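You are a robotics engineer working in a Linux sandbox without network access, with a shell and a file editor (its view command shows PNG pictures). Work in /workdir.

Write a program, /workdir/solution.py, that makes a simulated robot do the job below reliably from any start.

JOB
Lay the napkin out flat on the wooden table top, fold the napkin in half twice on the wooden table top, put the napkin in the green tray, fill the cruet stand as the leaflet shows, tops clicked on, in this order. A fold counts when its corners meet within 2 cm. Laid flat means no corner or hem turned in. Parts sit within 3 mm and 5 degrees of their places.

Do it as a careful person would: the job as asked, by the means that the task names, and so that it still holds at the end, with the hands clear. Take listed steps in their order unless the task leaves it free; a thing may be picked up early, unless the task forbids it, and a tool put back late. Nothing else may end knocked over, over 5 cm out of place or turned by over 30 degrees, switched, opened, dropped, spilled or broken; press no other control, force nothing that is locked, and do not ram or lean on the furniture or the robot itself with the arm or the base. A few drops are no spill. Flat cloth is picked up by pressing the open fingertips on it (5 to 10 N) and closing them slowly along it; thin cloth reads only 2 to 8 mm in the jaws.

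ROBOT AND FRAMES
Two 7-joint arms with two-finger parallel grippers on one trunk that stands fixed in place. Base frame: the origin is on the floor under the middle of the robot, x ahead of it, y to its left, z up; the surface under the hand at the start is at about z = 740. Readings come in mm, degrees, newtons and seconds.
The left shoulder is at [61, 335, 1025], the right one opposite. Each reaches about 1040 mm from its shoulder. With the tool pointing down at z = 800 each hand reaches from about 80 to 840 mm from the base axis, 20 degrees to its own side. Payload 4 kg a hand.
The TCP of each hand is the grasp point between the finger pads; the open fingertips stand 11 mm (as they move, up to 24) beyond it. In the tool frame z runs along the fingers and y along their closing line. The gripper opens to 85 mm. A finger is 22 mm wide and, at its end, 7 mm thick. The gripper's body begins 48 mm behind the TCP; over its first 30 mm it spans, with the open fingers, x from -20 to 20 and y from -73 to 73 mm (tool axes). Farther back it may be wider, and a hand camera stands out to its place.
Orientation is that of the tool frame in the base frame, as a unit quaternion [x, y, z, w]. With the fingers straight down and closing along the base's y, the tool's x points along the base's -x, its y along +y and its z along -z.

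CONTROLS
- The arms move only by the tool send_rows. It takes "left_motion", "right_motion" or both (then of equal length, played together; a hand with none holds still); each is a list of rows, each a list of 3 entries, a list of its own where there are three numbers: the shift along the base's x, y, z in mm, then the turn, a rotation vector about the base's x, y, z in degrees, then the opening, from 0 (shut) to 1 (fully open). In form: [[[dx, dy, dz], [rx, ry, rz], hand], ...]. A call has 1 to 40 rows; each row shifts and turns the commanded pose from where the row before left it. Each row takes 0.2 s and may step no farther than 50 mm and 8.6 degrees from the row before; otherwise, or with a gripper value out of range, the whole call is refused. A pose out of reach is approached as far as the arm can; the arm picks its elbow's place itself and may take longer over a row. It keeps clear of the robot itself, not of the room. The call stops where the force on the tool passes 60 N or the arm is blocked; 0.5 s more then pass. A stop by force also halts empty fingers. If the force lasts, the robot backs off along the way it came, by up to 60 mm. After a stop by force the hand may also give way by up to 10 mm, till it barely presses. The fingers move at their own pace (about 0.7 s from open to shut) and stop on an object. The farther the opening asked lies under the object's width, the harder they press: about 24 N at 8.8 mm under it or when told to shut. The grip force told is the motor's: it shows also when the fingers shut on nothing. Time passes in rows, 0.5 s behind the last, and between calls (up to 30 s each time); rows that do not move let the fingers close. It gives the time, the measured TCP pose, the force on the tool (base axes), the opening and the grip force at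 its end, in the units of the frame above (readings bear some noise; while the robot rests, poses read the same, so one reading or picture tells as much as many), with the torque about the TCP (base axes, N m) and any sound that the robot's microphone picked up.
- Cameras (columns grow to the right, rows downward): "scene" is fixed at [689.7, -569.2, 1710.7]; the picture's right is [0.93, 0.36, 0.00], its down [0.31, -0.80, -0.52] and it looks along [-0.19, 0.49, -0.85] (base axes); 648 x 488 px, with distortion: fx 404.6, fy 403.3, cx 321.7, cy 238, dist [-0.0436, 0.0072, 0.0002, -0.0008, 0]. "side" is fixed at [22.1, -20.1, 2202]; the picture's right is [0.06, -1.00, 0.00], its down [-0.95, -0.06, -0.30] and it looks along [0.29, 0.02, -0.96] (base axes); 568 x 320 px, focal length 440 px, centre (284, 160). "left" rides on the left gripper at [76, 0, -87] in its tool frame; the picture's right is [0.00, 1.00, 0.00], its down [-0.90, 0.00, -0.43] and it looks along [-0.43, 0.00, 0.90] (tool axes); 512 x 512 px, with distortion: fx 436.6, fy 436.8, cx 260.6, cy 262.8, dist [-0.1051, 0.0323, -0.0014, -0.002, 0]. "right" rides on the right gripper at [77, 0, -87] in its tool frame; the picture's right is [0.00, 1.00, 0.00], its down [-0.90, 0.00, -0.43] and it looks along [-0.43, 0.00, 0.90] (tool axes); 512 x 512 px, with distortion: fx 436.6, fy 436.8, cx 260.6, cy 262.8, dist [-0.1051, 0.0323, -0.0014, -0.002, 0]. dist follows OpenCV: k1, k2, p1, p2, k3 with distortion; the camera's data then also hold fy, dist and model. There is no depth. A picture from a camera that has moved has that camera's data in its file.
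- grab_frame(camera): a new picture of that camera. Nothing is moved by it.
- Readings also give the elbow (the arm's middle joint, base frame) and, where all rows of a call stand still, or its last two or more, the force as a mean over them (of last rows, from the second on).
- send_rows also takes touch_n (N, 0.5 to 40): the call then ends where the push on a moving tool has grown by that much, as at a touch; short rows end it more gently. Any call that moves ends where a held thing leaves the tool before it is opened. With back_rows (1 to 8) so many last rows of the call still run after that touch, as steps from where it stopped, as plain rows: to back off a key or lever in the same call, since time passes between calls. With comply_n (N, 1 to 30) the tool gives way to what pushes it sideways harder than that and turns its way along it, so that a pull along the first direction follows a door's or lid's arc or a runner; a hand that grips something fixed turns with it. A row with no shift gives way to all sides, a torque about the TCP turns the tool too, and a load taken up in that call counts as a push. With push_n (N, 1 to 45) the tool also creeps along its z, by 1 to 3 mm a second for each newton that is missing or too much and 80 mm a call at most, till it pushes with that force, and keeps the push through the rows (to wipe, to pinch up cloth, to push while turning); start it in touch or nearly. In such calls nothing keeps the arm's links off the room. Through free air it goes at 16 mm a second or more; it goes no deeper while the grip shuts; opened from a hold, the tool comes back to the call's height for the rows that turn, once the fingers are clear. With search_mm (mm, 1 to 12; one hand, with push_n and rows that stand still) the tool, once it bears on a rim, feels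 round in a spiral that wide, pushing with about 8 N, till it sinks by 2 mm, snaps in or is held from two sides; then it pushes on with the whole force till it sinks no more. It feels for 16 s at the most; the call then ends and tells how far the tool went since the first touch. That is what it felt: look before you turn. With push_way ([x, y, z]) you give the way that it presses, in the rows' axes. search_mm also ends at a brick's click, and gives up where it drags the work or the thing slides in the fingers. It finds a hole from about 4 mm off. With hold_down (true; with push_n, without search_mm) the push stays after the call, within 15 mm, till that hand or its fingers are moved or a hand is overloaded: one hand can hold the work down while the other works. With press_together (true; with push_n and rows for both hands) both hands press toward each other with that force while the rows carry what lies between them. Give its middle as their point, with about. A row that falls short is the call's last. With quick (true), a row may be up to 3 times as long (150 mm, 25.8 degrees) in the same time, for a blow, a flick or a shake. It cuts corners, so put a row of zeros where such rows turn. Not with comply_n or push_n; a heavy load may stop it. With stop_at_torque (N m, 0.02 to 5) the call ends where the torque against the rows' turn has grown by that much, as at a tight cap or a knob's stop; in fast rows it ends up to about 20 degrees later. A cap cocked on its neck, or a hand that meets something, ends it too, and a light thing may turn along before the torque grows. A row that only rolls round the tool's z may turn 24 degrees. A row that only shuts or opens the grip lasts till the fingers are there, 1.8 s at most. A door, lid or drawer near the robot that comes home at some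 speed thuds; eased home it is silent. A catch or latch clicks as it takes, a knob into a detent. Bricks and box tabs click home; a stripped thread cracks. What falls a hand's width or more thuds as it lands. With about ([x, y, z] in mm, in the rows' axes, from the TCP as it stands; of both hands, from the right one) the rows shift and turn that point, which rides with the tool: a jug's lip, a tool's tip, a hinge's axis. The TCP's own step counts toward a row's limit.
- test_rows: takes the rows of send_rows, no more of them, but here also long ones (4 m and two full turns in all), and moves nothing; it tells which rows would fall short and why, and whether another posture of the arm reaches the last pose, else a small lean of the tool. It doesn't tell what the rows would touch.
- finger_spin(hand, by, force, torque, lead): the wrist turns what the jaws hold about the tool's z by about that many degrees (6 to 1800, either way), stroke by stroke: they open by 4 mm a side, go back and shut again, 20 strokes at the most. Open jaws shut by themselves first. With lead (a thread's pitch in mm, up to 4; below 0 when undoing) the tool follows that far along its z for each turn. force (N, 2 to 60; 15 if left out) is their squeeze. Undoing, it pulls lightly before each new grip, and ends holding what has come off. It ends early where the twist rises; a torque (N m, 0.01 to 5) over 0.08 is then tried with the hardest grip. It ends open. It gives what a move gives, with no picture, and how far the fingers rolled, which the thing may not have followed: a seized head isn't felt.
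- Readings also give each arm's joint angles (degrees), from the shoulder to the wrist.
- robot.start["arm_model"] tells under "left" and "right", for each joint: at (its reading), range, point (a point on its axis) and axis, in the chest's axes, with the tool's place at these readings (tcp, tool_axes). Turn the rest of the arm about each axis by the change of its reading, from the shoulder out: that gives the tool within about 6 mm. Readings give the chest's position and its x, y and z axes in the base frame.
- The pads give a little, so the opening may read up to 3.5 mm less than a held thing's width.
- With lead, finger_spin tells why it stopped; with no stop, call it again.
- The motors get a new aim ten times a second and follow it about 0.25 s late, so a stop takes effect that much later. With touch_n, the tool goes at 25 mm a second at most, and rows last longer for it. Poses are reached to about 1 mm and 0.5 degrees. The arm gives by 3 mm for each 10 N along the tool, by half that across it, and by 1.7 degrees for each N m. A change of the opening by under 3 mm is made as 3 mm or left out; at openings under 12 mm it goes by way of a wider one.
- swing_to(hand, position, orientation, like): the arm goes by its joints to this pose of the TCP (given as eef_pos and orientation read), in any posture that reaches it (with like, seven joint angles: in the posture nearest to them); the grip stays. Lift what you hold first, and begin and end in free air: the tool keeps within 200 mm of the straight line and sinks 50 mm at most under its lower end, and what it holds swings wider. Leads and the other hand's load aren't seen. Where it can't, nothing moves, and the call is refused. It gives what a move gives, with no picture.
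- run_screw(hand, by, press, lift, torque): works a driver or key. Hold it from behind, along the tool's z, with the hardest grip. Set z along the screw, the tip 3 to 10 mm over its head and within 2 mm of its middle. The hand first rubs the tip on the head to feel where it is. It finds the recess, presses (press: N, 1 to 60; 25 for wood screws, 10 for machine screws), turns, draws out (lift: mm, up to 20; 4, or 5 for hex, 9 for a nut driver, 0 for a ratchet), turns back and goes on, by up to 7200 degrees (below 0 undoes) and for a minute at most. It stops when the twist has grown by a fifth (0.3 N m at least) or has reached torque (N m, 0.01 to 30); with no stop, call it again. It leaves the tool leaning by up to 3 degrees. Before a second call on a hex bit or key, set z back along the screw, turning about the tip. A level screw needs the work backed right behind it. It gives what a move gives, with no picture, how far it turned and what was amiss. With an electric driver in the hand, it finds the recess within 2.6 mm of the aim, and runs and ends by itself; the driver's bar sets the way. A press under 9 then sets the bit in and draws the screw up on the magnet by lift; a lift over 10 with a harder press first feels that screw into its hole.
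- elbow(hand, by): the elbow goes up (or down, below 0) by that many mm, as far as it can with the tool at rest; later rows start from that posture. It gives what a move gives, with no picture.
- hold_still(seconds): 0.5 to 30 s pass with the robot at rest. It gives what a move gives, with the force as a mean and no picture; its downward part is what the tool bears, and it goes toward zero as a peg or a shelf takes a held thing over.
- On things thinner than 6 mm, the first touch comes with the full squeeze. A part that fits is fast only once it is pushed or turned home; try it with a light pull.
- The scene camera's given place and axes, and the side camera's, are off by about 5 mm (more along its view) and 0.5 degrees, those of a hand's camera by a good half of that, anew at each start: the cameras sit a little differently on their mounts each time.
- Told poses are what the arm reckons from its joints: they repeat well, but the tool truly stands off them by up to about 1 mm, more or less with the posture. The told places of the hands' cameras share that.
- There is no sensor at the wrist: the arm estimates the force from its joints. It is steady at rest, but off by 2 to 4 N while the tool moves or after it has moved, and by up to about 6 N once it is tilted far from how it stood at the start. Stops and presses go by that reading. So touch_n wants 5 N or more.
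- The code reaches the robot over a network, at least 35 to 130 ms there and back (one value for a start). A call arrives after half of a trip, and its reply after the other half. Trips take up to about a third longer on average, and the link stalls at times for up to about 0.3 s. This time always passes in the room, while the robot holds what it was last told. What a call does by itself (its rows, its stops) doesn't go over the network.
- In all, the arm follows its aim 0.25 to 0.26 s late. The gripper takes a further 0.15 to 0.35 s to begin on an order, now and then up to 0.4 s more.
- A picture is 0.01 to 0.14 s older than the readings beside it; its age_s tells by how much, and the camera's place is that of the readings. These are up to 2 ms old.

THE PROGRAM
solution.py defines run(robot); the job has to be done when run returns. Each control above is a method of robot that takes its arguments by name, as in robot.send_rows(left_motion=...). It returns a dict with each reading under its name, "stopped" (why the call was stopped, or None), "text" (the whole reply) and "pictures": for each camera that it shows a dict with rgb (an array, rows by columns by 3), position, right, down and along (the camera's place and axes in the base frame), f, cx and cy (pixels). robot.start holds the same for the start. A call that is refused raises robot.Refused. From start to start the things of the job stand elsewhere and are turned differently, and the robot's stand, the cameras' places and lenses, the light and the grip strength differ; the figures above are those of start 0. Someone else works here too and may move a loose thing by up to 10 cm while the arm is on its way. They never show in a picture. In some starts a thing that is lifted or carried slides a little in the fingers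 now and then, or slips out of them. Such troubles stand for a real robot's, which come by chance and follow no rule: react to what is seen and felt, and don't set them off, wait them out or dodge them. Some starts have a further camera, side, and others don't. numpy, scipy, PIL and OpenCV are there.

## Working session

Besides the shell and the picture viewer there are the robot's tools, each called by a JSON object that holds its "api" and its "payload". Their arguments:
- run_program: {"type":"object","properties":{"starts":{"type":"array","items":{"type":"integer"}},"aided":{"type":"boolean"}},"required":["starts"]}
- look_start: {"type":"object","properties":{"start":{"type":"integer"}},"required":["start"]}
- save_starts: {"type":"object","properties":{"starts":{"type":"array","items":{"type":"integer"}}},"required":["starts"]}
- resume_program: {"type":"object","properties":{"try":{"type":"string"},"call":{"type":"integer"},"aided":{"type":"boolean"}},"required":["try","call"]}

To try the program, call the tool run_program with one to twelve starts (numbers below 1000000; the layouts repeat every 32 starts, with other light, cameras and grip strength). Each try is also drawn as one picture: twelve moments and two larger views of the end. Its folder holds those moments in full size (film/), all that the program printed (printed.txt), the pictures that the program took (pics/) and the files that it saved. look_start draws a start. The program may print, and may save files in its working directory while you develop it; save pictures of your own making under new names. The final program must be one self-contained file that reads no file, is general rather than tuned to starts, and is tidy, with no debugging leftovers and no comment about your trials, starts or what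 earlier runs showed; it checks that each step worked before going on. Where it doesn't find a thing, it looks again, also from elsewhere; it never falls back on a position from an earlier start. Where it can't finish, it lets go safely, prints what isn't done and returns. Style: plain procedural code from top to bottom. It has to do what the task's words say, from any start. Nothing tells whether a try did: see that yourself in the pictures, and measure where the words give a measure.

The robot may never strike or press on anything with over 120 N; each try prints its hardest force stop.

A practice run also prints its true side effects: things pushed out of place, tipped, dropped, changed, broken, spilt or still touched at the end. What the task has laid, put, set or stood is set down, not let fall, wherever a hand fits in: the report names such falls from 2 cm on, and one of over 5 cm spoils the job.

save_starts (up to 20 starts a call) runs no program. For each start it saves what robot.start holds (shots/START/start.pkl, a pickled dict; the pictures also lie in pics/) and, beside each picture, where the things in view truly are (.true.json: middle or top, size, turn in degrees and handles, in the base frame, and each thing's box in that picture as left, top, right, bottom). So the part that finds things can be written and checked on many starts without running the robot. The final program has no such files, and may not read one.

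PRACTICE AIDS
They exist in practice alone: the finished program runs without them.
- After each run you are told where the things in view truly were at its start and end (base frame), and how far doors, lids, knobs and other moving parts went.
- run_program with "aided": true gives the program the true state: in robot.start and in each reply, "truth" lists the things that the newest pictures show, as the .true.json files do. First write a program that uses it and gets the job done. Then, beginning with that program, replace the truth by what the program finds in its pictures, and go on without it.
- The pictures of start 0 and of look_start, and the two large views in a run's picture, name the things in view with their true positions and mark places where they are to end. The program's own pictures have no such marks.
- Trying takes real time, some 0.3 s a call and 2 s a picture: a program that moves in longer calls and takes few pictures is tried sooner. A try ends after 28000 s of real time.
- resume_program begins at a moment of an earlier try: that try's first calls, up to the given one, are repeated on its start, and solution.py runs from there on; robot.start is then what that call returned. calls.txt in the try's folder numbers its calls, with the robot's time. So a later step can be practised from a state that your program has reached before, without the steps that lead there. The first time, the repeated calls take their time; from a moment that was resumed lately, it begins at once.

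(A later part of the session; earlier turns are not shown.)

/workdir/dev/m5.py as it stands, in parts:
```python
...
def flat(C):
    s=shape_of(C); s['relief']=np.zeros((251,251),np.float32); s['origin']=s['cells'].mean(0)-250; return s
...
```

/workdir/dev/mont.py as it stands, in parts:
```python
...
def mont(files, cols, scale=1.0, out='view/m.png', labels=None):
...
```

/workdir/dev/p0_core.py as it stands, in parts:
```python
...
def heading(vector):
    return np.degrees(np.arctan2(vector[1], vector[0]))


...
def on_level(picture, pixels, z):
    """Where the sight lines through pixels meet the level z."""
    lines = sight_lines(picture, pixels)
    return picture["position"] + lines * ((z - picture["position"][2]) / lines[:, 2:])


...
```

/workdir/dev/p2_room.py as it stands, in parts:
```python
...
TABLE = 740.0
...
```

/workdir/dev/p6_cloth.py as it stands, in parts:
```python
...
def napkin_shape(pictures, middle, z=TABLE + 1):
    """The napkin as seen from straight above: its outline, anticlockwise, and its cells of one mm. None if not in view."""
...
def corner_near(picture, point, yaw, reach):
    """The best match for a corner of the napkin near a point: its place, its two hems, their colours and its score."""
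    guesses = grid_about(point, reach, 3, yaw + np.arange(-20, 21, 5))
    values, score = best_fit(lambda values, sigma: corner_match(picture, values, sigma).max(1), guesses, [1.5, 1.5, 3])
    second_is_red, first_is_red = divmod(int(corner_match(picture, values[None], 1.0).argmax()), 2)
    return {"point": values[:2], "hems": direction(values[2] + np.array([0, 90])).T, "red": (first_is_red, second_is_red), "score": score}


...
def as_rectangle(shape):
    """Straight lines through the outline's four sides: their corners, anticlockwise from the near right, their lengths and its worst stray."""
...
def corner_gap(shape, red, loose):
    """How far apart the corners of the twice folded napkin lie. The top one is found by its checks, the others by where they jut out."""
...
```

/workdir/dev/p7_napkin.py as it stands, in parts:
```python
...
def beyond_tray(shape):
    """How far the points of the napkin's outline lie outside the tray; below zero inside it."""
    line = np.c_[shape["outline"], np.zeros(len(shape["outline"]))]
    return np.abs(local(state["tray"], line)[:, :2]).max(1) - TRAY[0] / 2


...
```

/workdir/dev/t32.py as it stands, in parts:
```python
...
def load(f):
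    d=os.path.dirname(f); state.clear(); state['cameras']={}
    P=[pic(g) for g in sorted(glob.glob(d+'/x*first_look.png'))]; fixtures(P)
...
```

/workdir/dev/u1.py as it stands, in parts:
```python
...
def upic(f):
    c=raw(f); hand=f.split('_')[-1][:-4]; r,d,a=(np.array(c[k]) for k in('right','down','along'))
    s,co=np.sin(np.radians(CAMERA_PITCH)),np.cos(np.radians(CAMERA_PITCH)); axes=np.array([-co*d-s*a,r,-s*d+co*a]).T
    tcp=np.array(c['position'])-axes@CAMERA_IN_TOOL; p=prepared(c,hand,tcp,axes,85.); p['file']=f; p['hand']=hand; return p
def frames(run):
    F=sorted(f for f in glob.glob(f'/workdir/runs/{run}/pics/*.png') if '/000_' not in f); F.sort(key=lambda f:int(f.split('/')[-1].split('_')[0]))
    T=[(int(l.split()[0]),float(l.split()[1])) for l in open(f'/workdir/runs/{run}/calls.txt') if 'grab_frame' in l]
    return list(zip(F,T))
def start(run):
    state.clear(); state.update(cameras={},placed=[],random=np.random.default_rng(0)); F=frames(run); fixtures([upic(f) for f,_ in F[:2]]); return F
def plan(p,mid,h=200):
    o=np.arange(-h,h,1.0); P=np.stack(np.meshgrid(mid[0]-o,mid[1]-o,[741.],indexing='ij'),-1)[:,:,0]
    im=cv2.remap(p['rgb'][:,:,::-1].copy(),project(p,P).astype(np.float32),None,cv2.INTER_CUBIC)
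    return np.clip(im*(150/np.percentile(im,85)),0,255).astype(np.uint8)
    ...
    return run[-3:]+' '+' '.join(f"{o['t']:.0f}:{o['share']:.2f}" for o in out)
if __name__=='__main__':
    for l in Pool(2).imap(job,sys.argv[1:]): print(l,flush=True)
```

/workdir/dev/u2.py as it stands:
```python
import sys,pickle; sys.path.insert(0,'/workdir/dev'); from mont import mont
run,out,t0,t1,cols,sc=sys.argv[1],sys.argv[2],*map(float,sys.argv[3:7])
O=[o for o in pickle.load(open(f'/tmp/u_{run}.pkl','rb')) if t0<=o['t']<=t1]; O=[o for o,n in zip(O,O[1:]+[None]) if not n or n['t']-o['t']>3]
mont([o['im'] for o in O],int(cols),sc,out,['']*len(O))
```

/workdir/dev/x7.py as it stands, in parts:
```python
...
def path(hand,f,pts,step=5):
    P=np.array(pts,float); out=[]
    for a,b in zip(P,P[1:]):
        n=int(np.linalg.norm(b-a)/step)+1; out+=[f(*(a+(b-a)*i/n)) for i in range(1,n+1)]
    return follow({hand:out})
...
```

View /workdir/view/a.png

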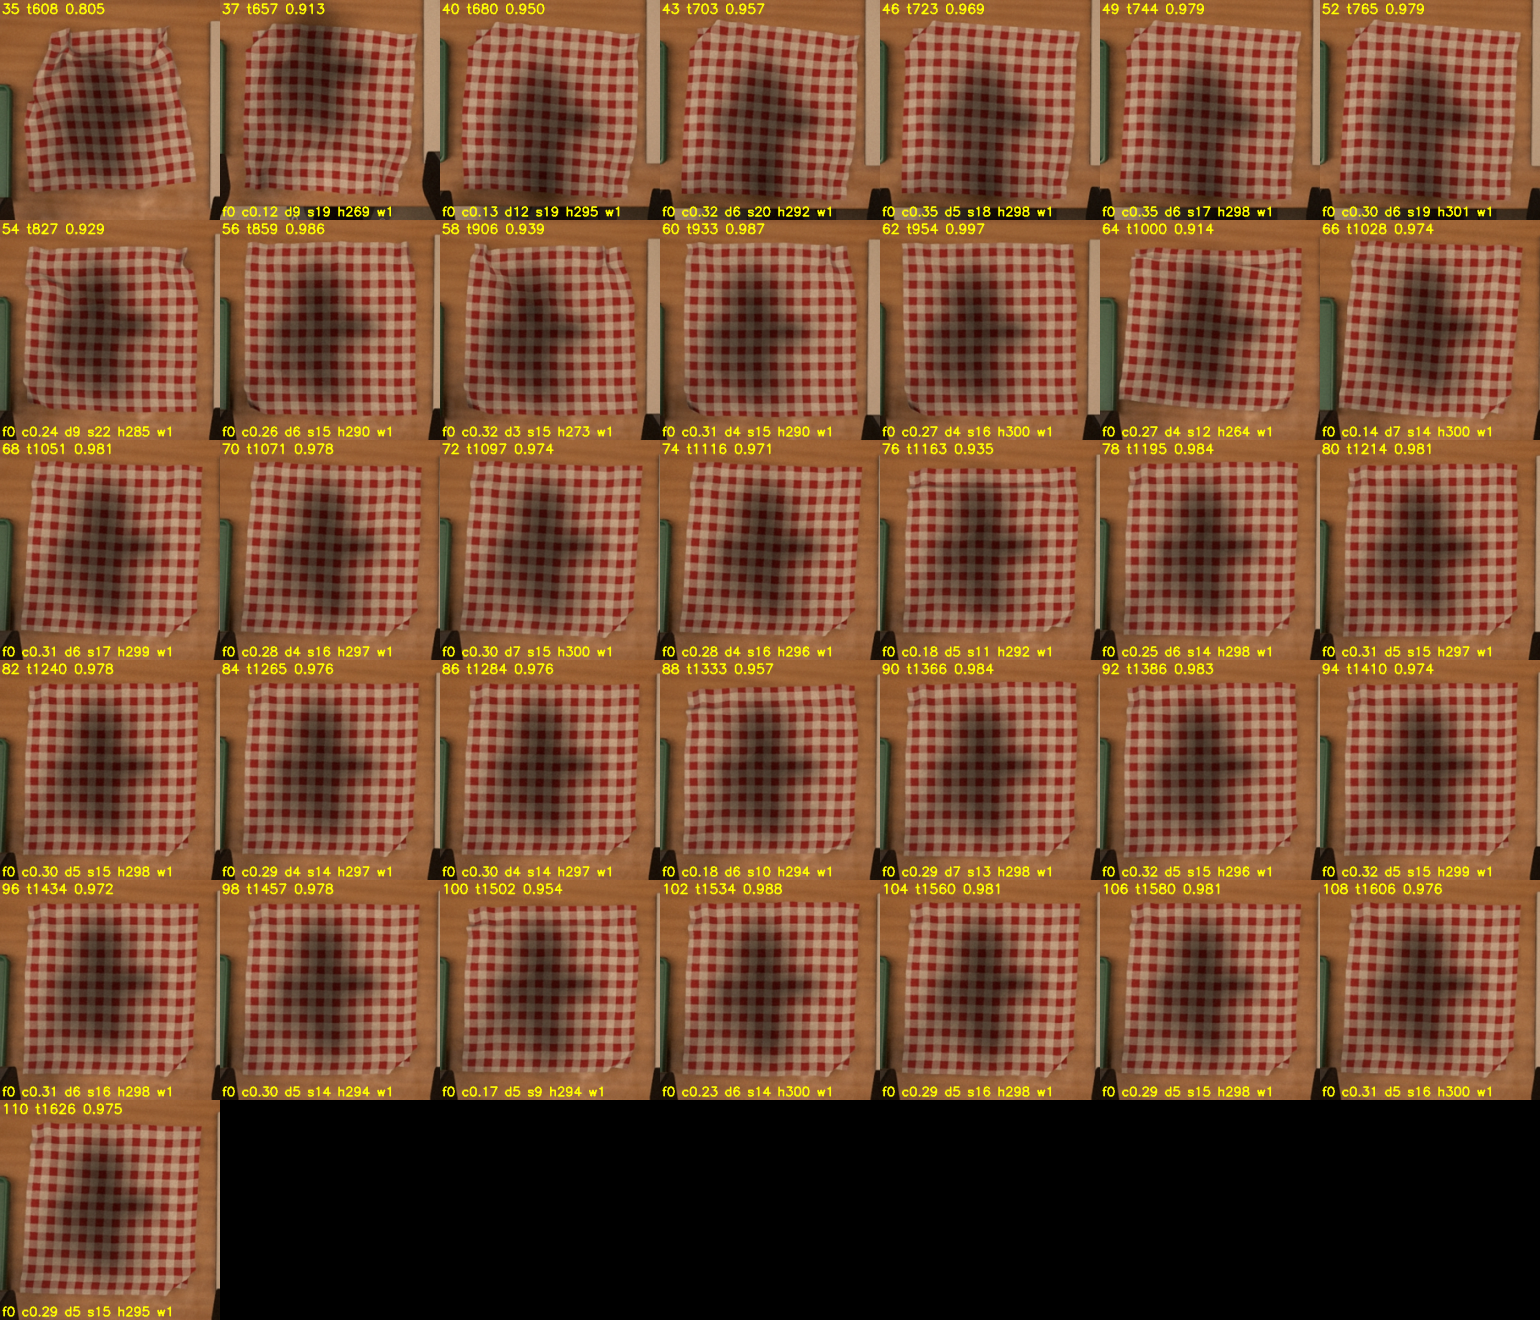

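View /workdir/view/b.png

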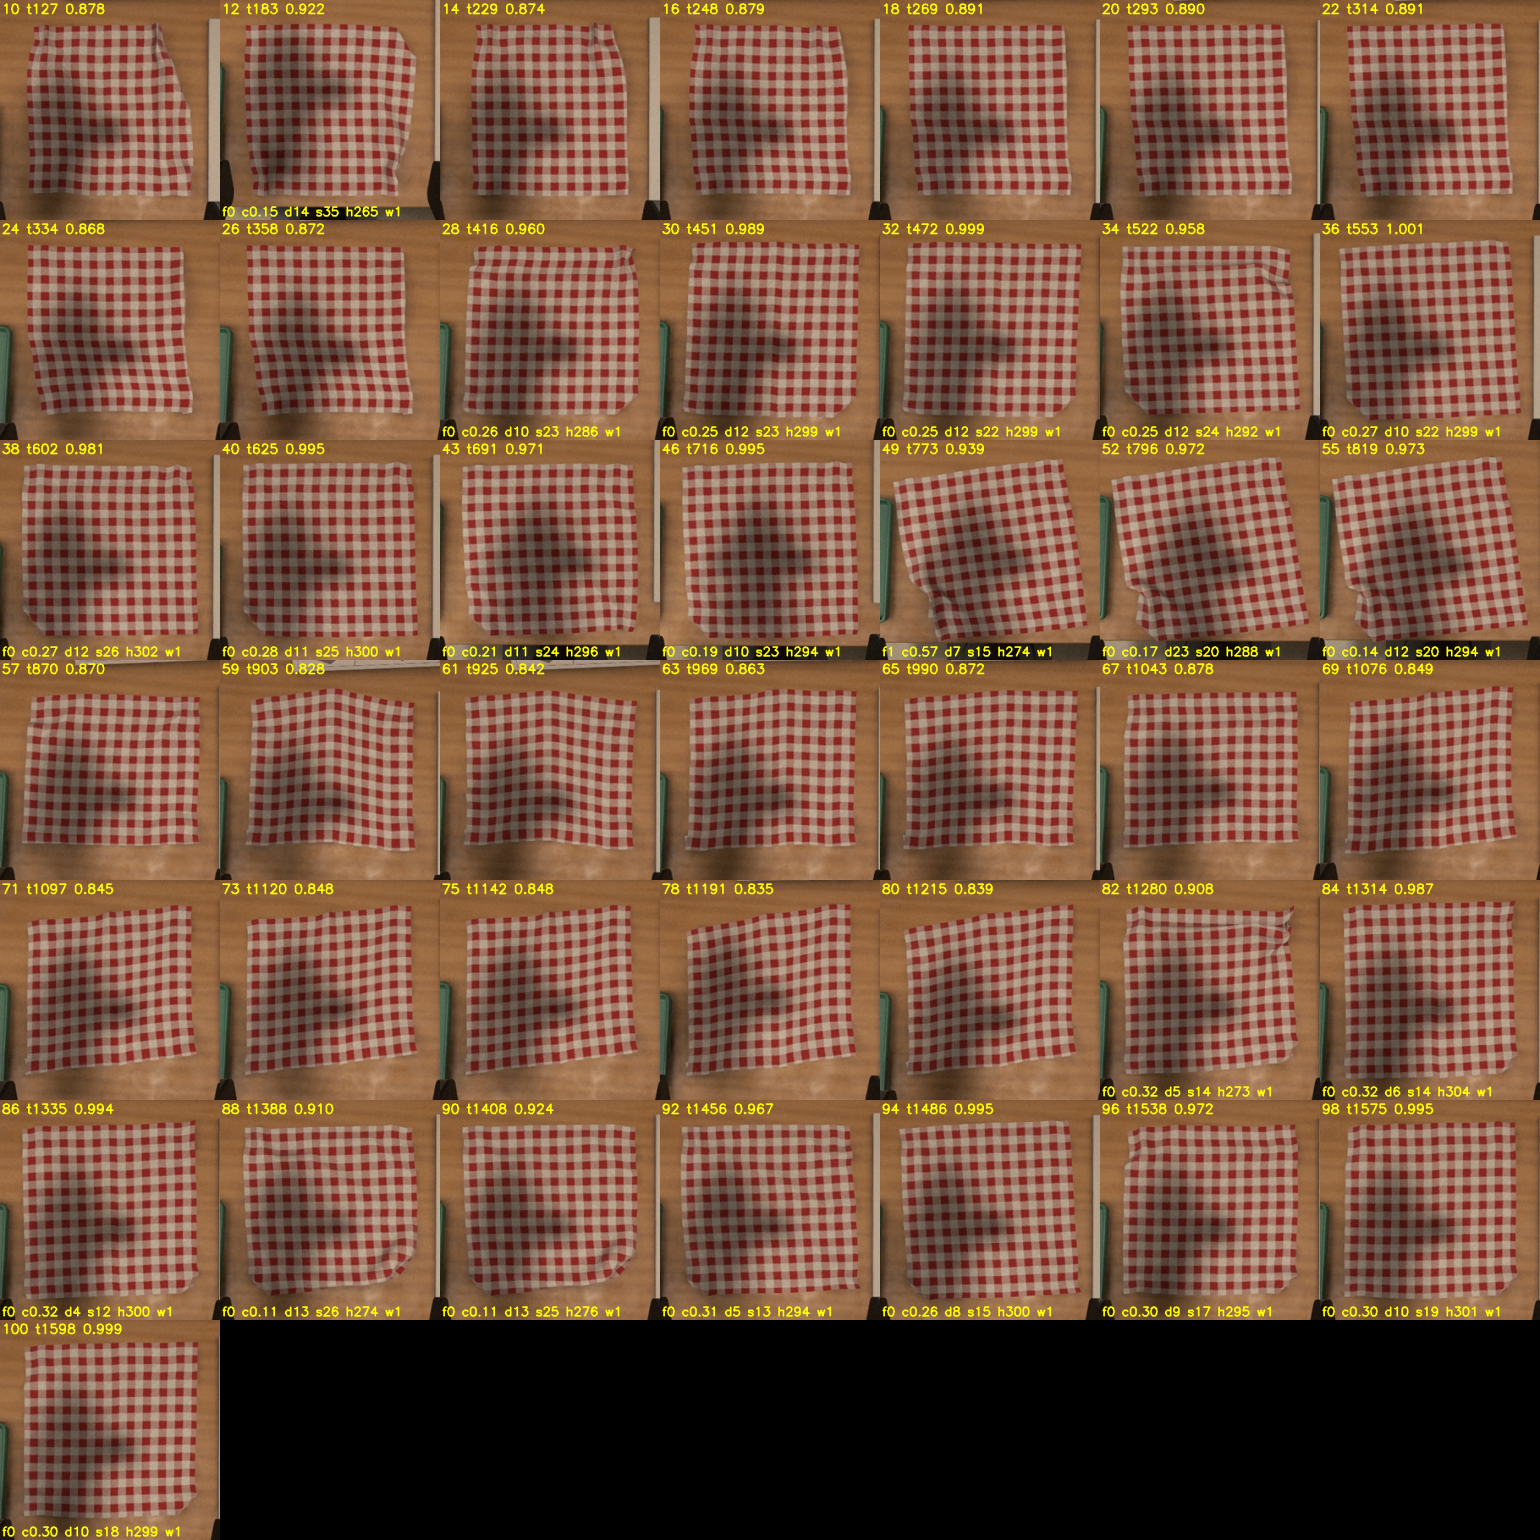

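View /workdir/view/c.png

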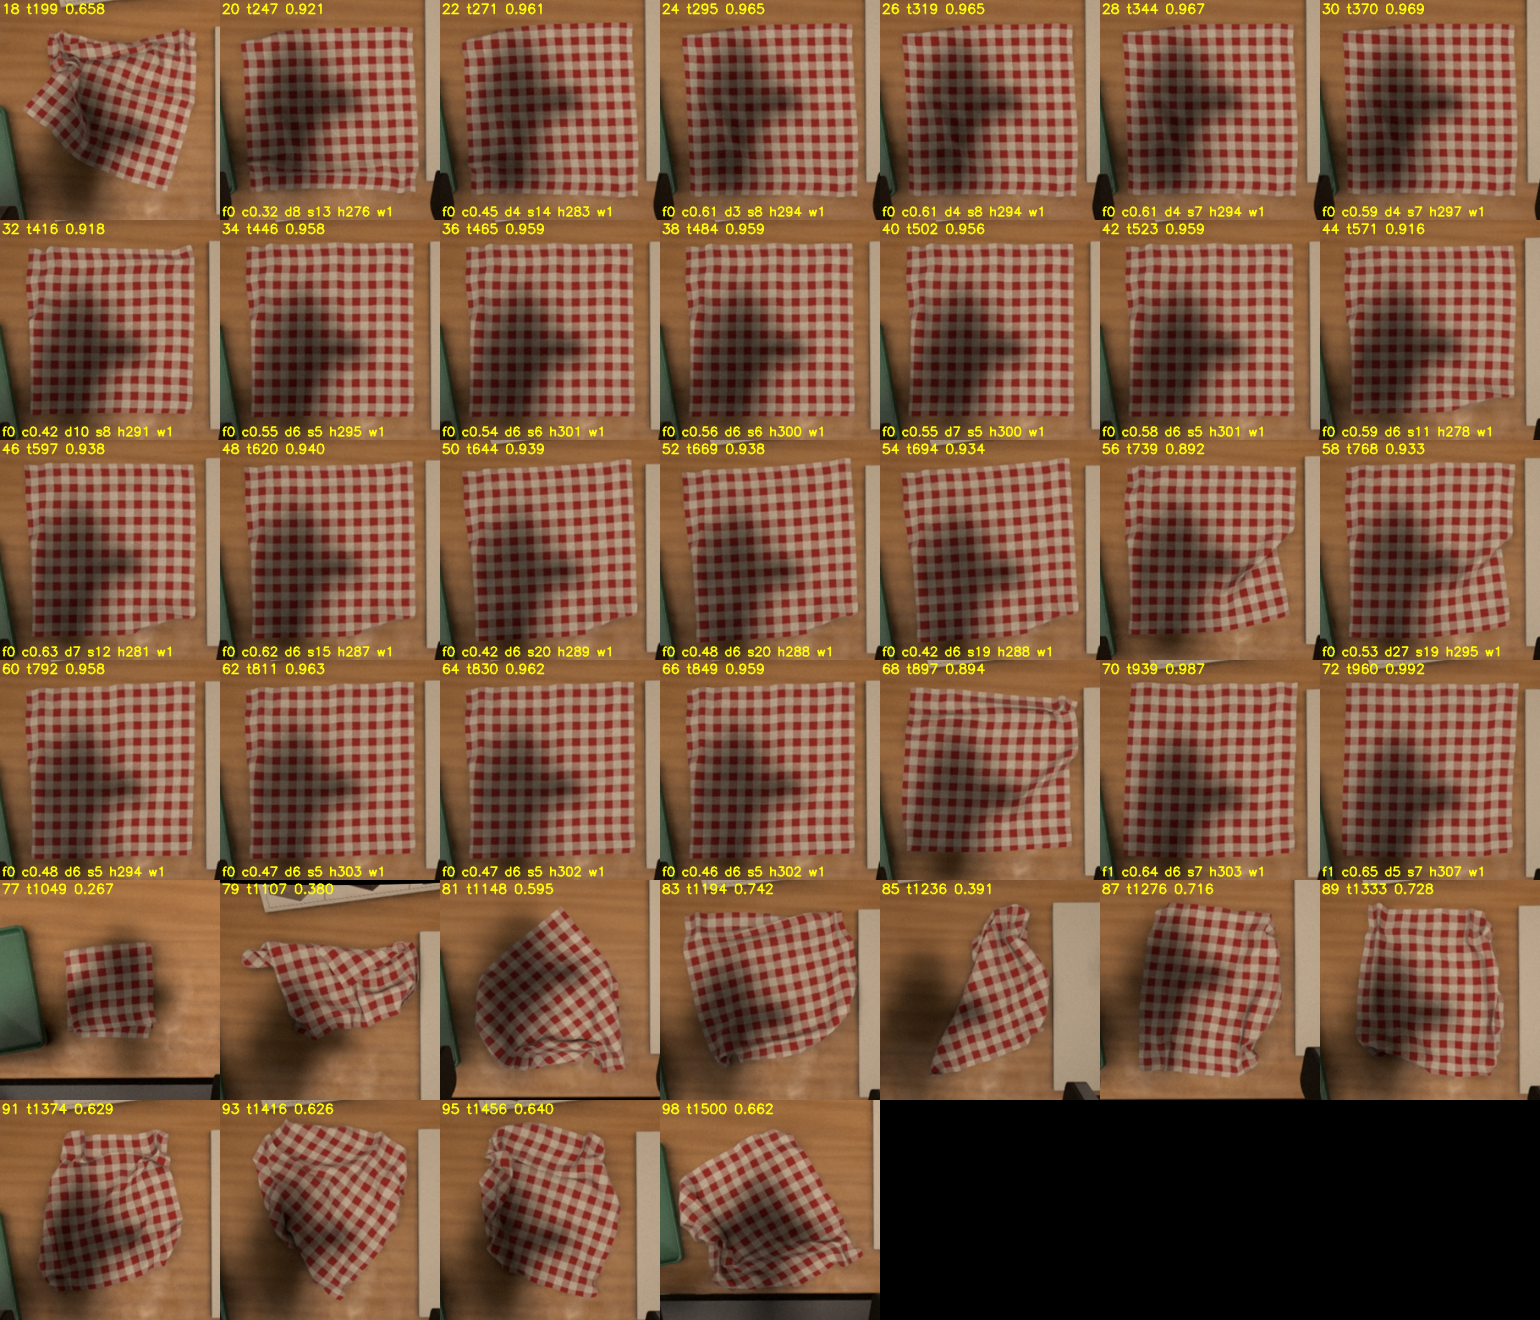

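```bash
cd /workdir && python3 dev/u2.py 085_start648 view/a.png 50 1700 7 0.5; python3 dev/u2.py 085_start649 view/b.png 100 1700 7 0.5; python3 dev/u2.py 085_start669 view/c.png 100 1700 7 0.5
```

```text
(no output)
```

View /workdir/view/a.png

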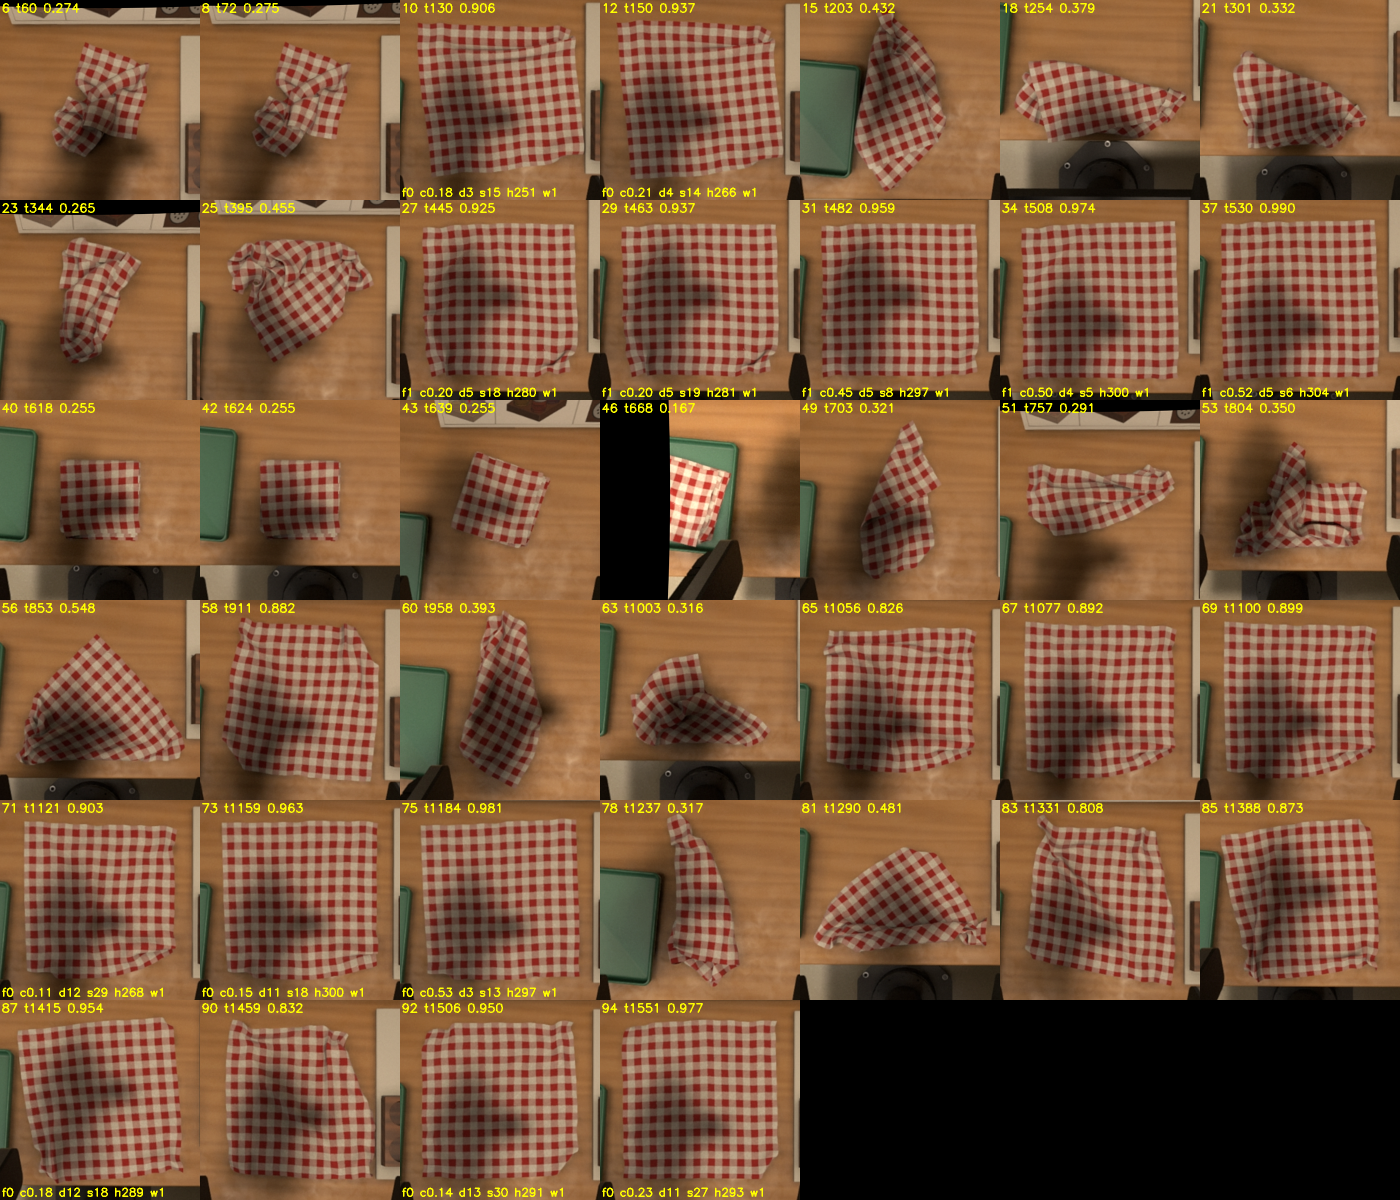

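View /workdir/view/b.png

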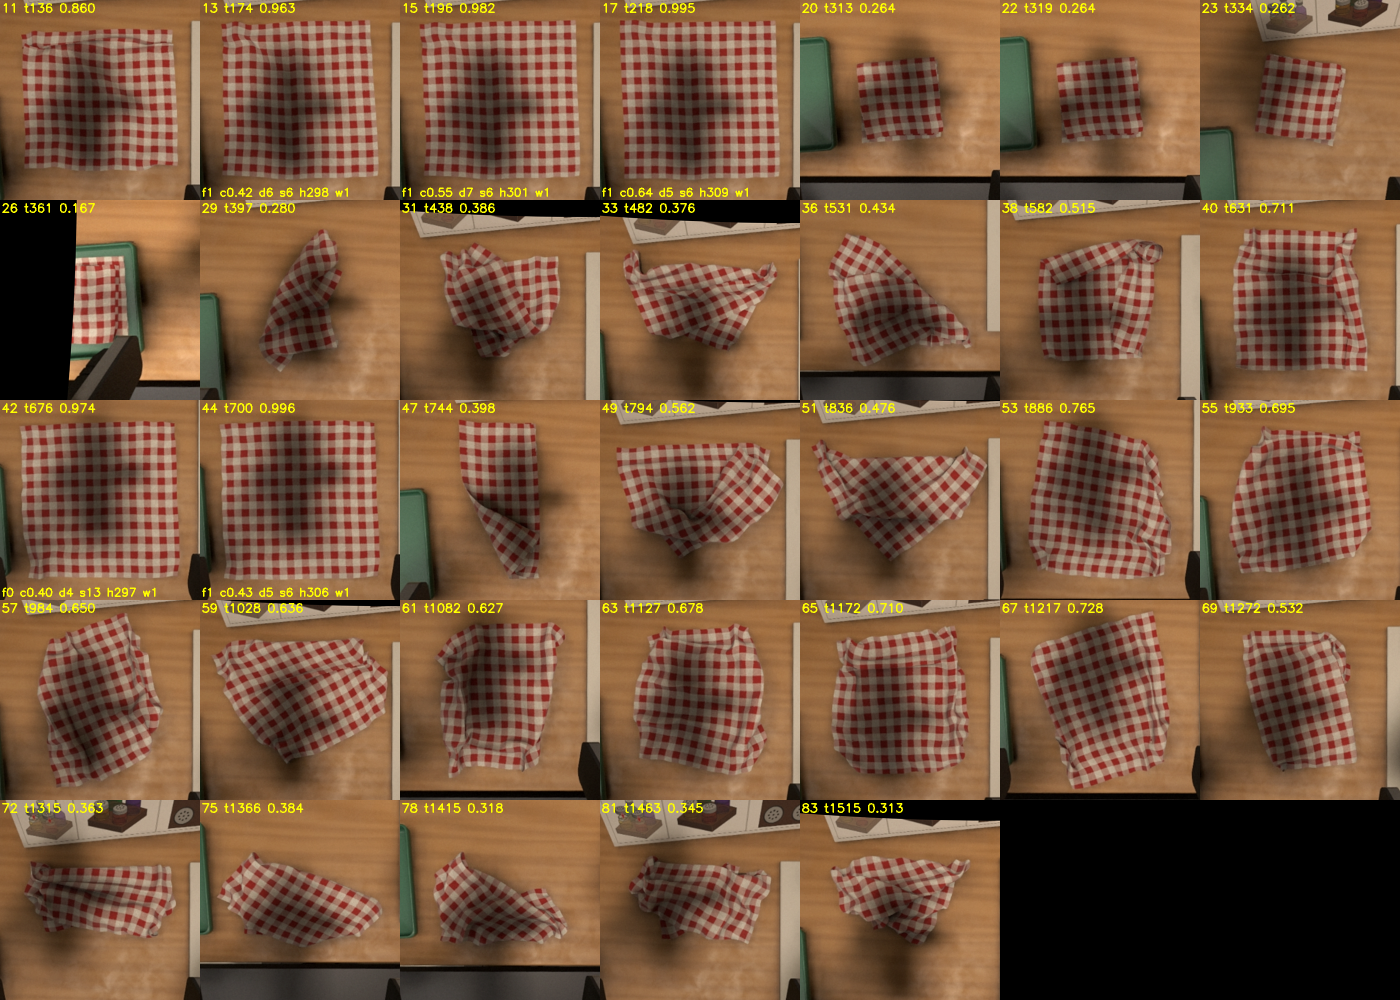

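View /workdir/view/c.png

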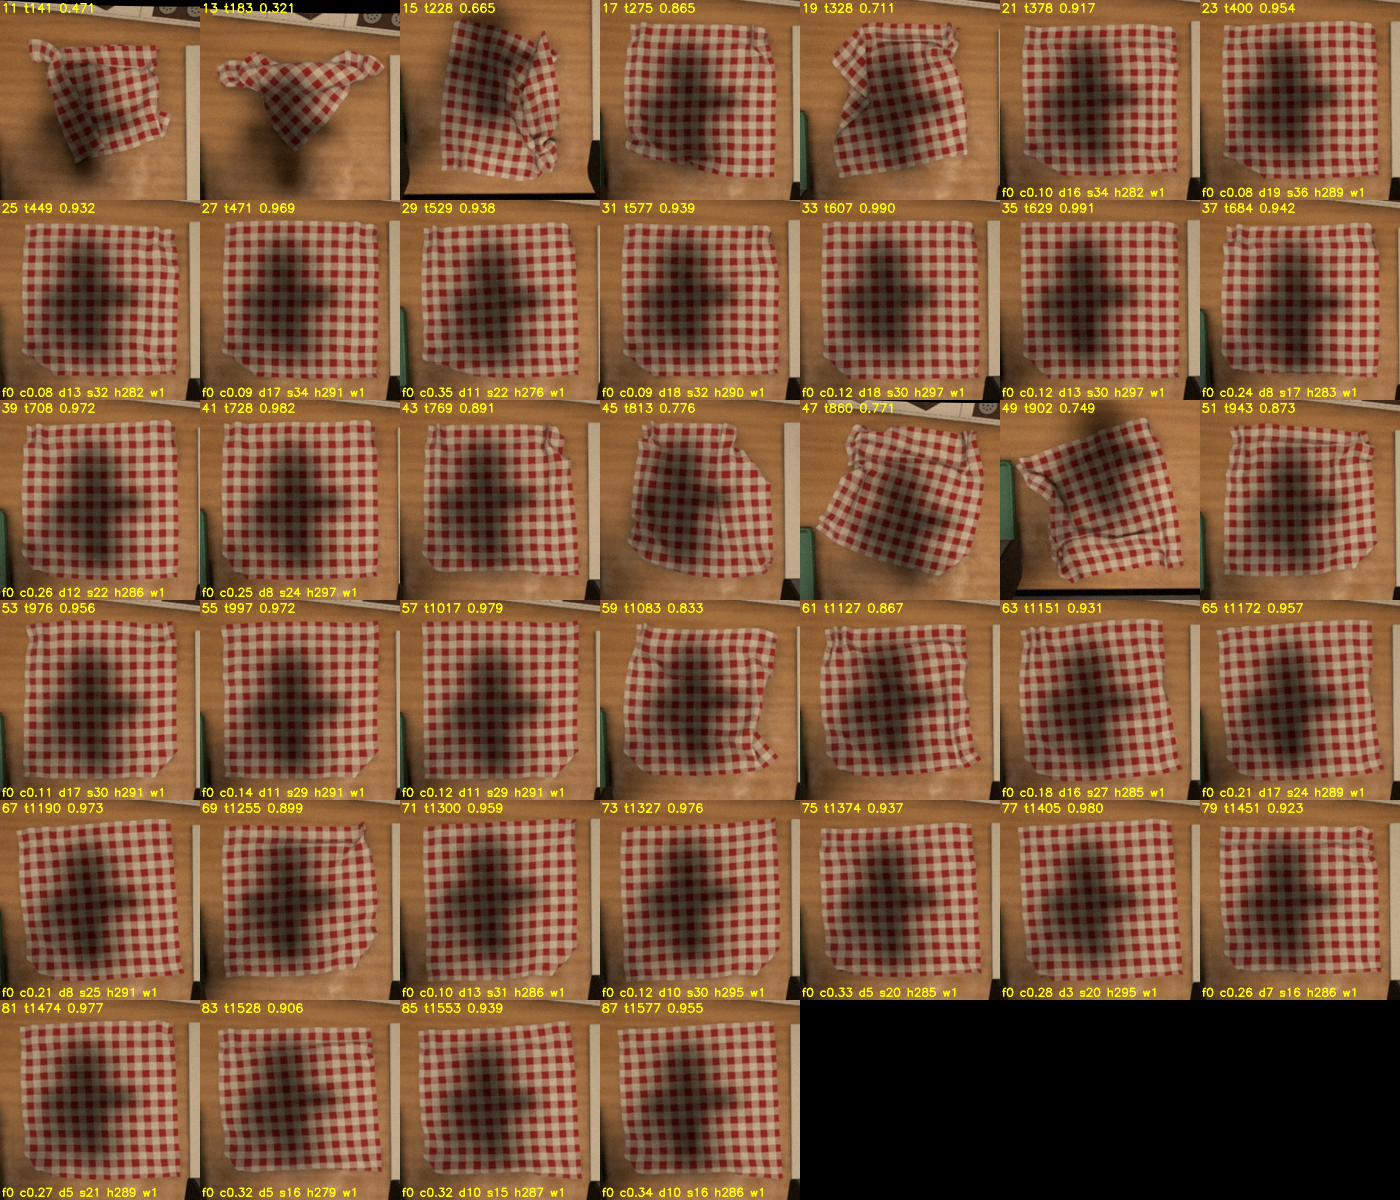

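```bash
cd /workdir && cat > dev/u3.py <<'EOF'
import sys; sys.path.insert(0,'/workdir/dev'); from u1 import *
def job(a):
    run,lo,hi=a; F=start(run); ims=[]
    O=pickle.load(open(f'/tmp/u_{run}.pkl','rb')); flat=[o for o in O if o['t']<lo and o['share']>0.95][-1]
    p=upic(F[flat['i']][0]); s=napkin_shape([p],on_level(p,[p['cx'],p['cy']],TABLE)[0][:2]+[68,0]); c=as_rectangle(s)[0]; red=corner_near(p,c[2],heading(c[3]-c[2]),9)['red']
    L=[(i,f,t) for i,(f,(c,t)) in enumerate(F) if 'left' in f and lo<=t<=hi]
    for k,(i,f,t) in enumerate([L[0],L[-3],L[-2]]):
        p=upic(f); z=TABLE+(9 if k==2 else 1); s=napkin_shape([p],on_level(p,[p['cx'],p['cy']],TABLE)[0][:2]+[68,0],z); s['picture']=p
        im=cv2.resize(plan(p,s['cells'].mean(0),135),None,fx=1.3,fy=1.3); cv2.putText(im,f"{run[-3:]} t{t:.0f} gap {corner_gap(s,red,k//2):.0f} bt {beyond_tray(s).min():.0f}",(3,18),0,0.6,(0,255,255),2); ims.append(im)
    return ims
if __name__=='__main__':
    A=[('085_start642',490,560),('085_start648',615,667),('085_start649',310,360),('085_start647',655,701),('085_start643',455,530),('085_start646',265,330),('085_start644',290,400),('085_start651',280,400)]
    I=sum(Pool(2).map(job,A),[]); mont(I,6,0.75,'/workdir/view/a.png',['']*len(I))
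EOF
time python3 dev/u3.py
```

```text
real	0m6.471s
user	0m11.386s
sys	0m1.125s
```

View /workdir/view/a.png

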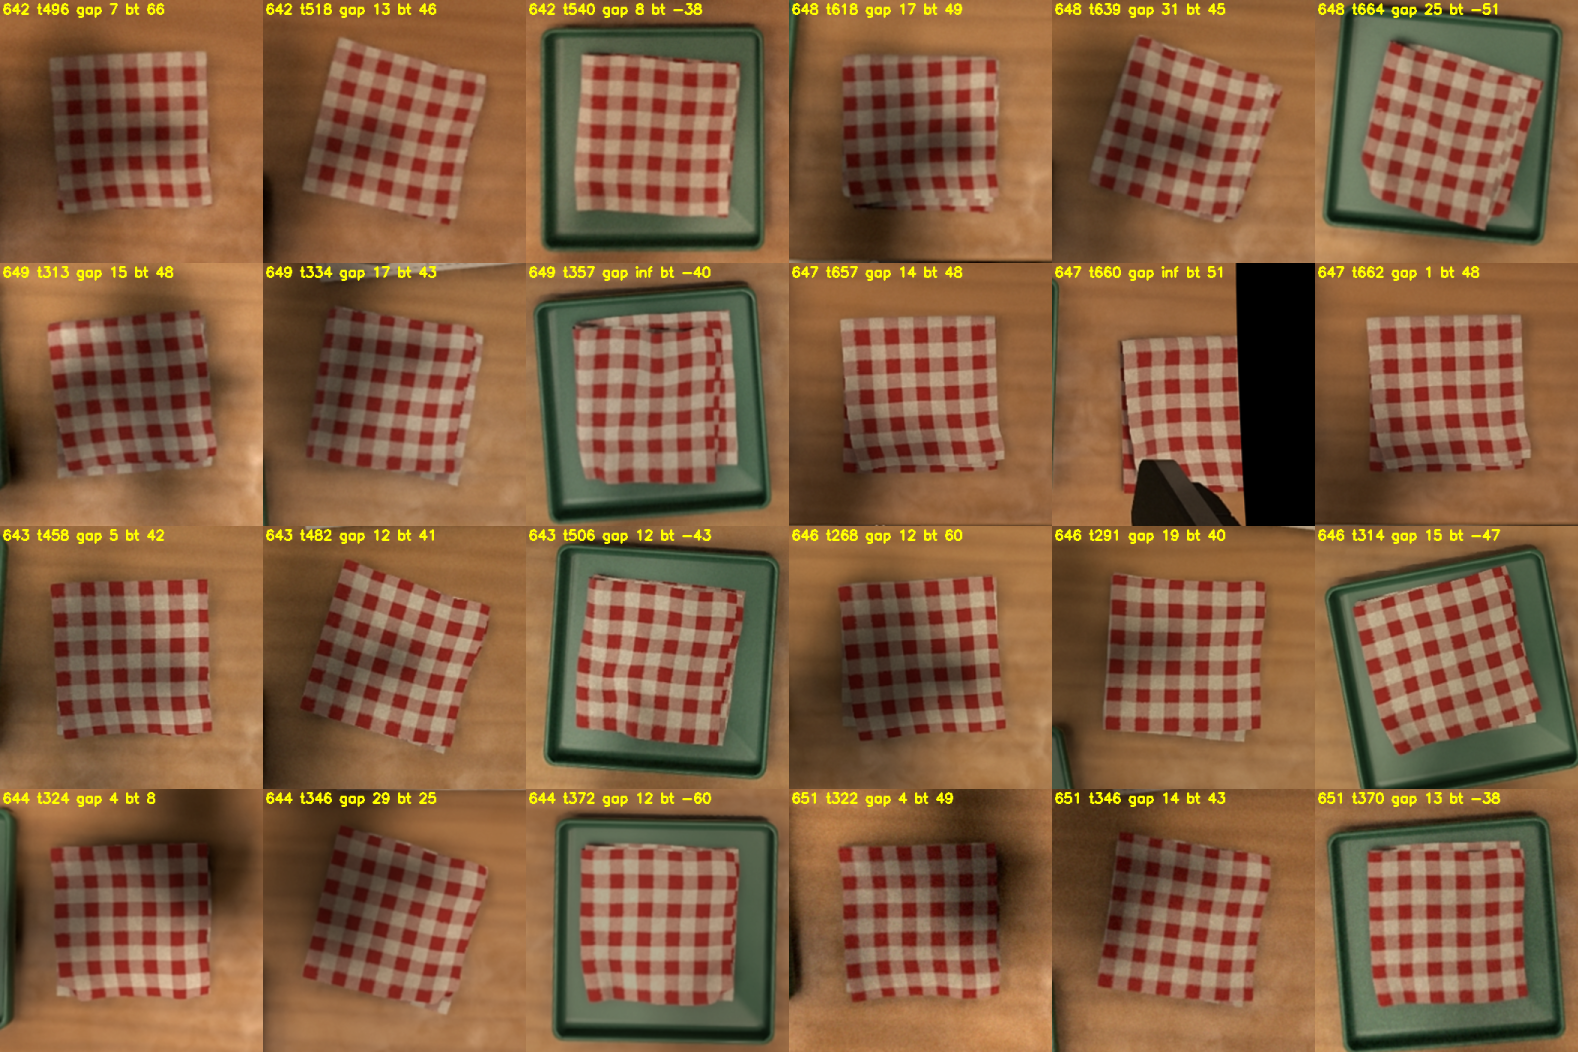

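```bash
cd /workdir && cat > dev/u4.py <<'EOF'
import sys; sys.path.insert(0,'/workdir/dev'); from u1 import *
run,out,t0,t1,cols,sc=sys.argv[1],sys.argv[2],*map(float,sys.argv[3:7])
L=[(f,c,t) for f,(c,t) in frames(run) if t0<=t<=t1]; ims=[]
for f,c,t in L:
    im=cv2.imread(f); im=np.clip(im*(160/np.percentile(im,85)),0,255).astype(np.uint8); cv2.putText(im,f't{t:.0f} c{c}',(5,40),0,1.3,(0,255,255),3); ims.append(im)
print(len(ims)); mont(ims[:48],int(cols),sc,out,['']*len(ims))
EOF
grep -v "s \(send_rows\|test_rows\|grab_frame\)$" runs/085_start647/calls.txt | head -30; python3 dev/u4.py 085_start647 view/a.png 735 1000 8 0.38; python3 dev/u4.py 085_start649 view/b.png 1740 1990 8 0.38;  python3 dev/u4.py 085_start648 view/c.png 1800 2150 8 0.38
```

```text
347 554.2 s elbow
356 565.7 s elbow
367 593.8 s elbow
387 650.1 s swing_to
458 746.0 s elbow
489 791.1 s hold_still
492 803.2 s swing_to
576 892.2 s hold_still
626 952.3 s hold_still
709 1045.7 s elbow
719 1074.9 s elbow
729 1100.9 s elbow
740 1113.4 s elbow
747 1123.5 s elbow
751 1126.0 s elbow
754 1140.1 s swing_to
767 1157.0 s elbow
54
33
60
```

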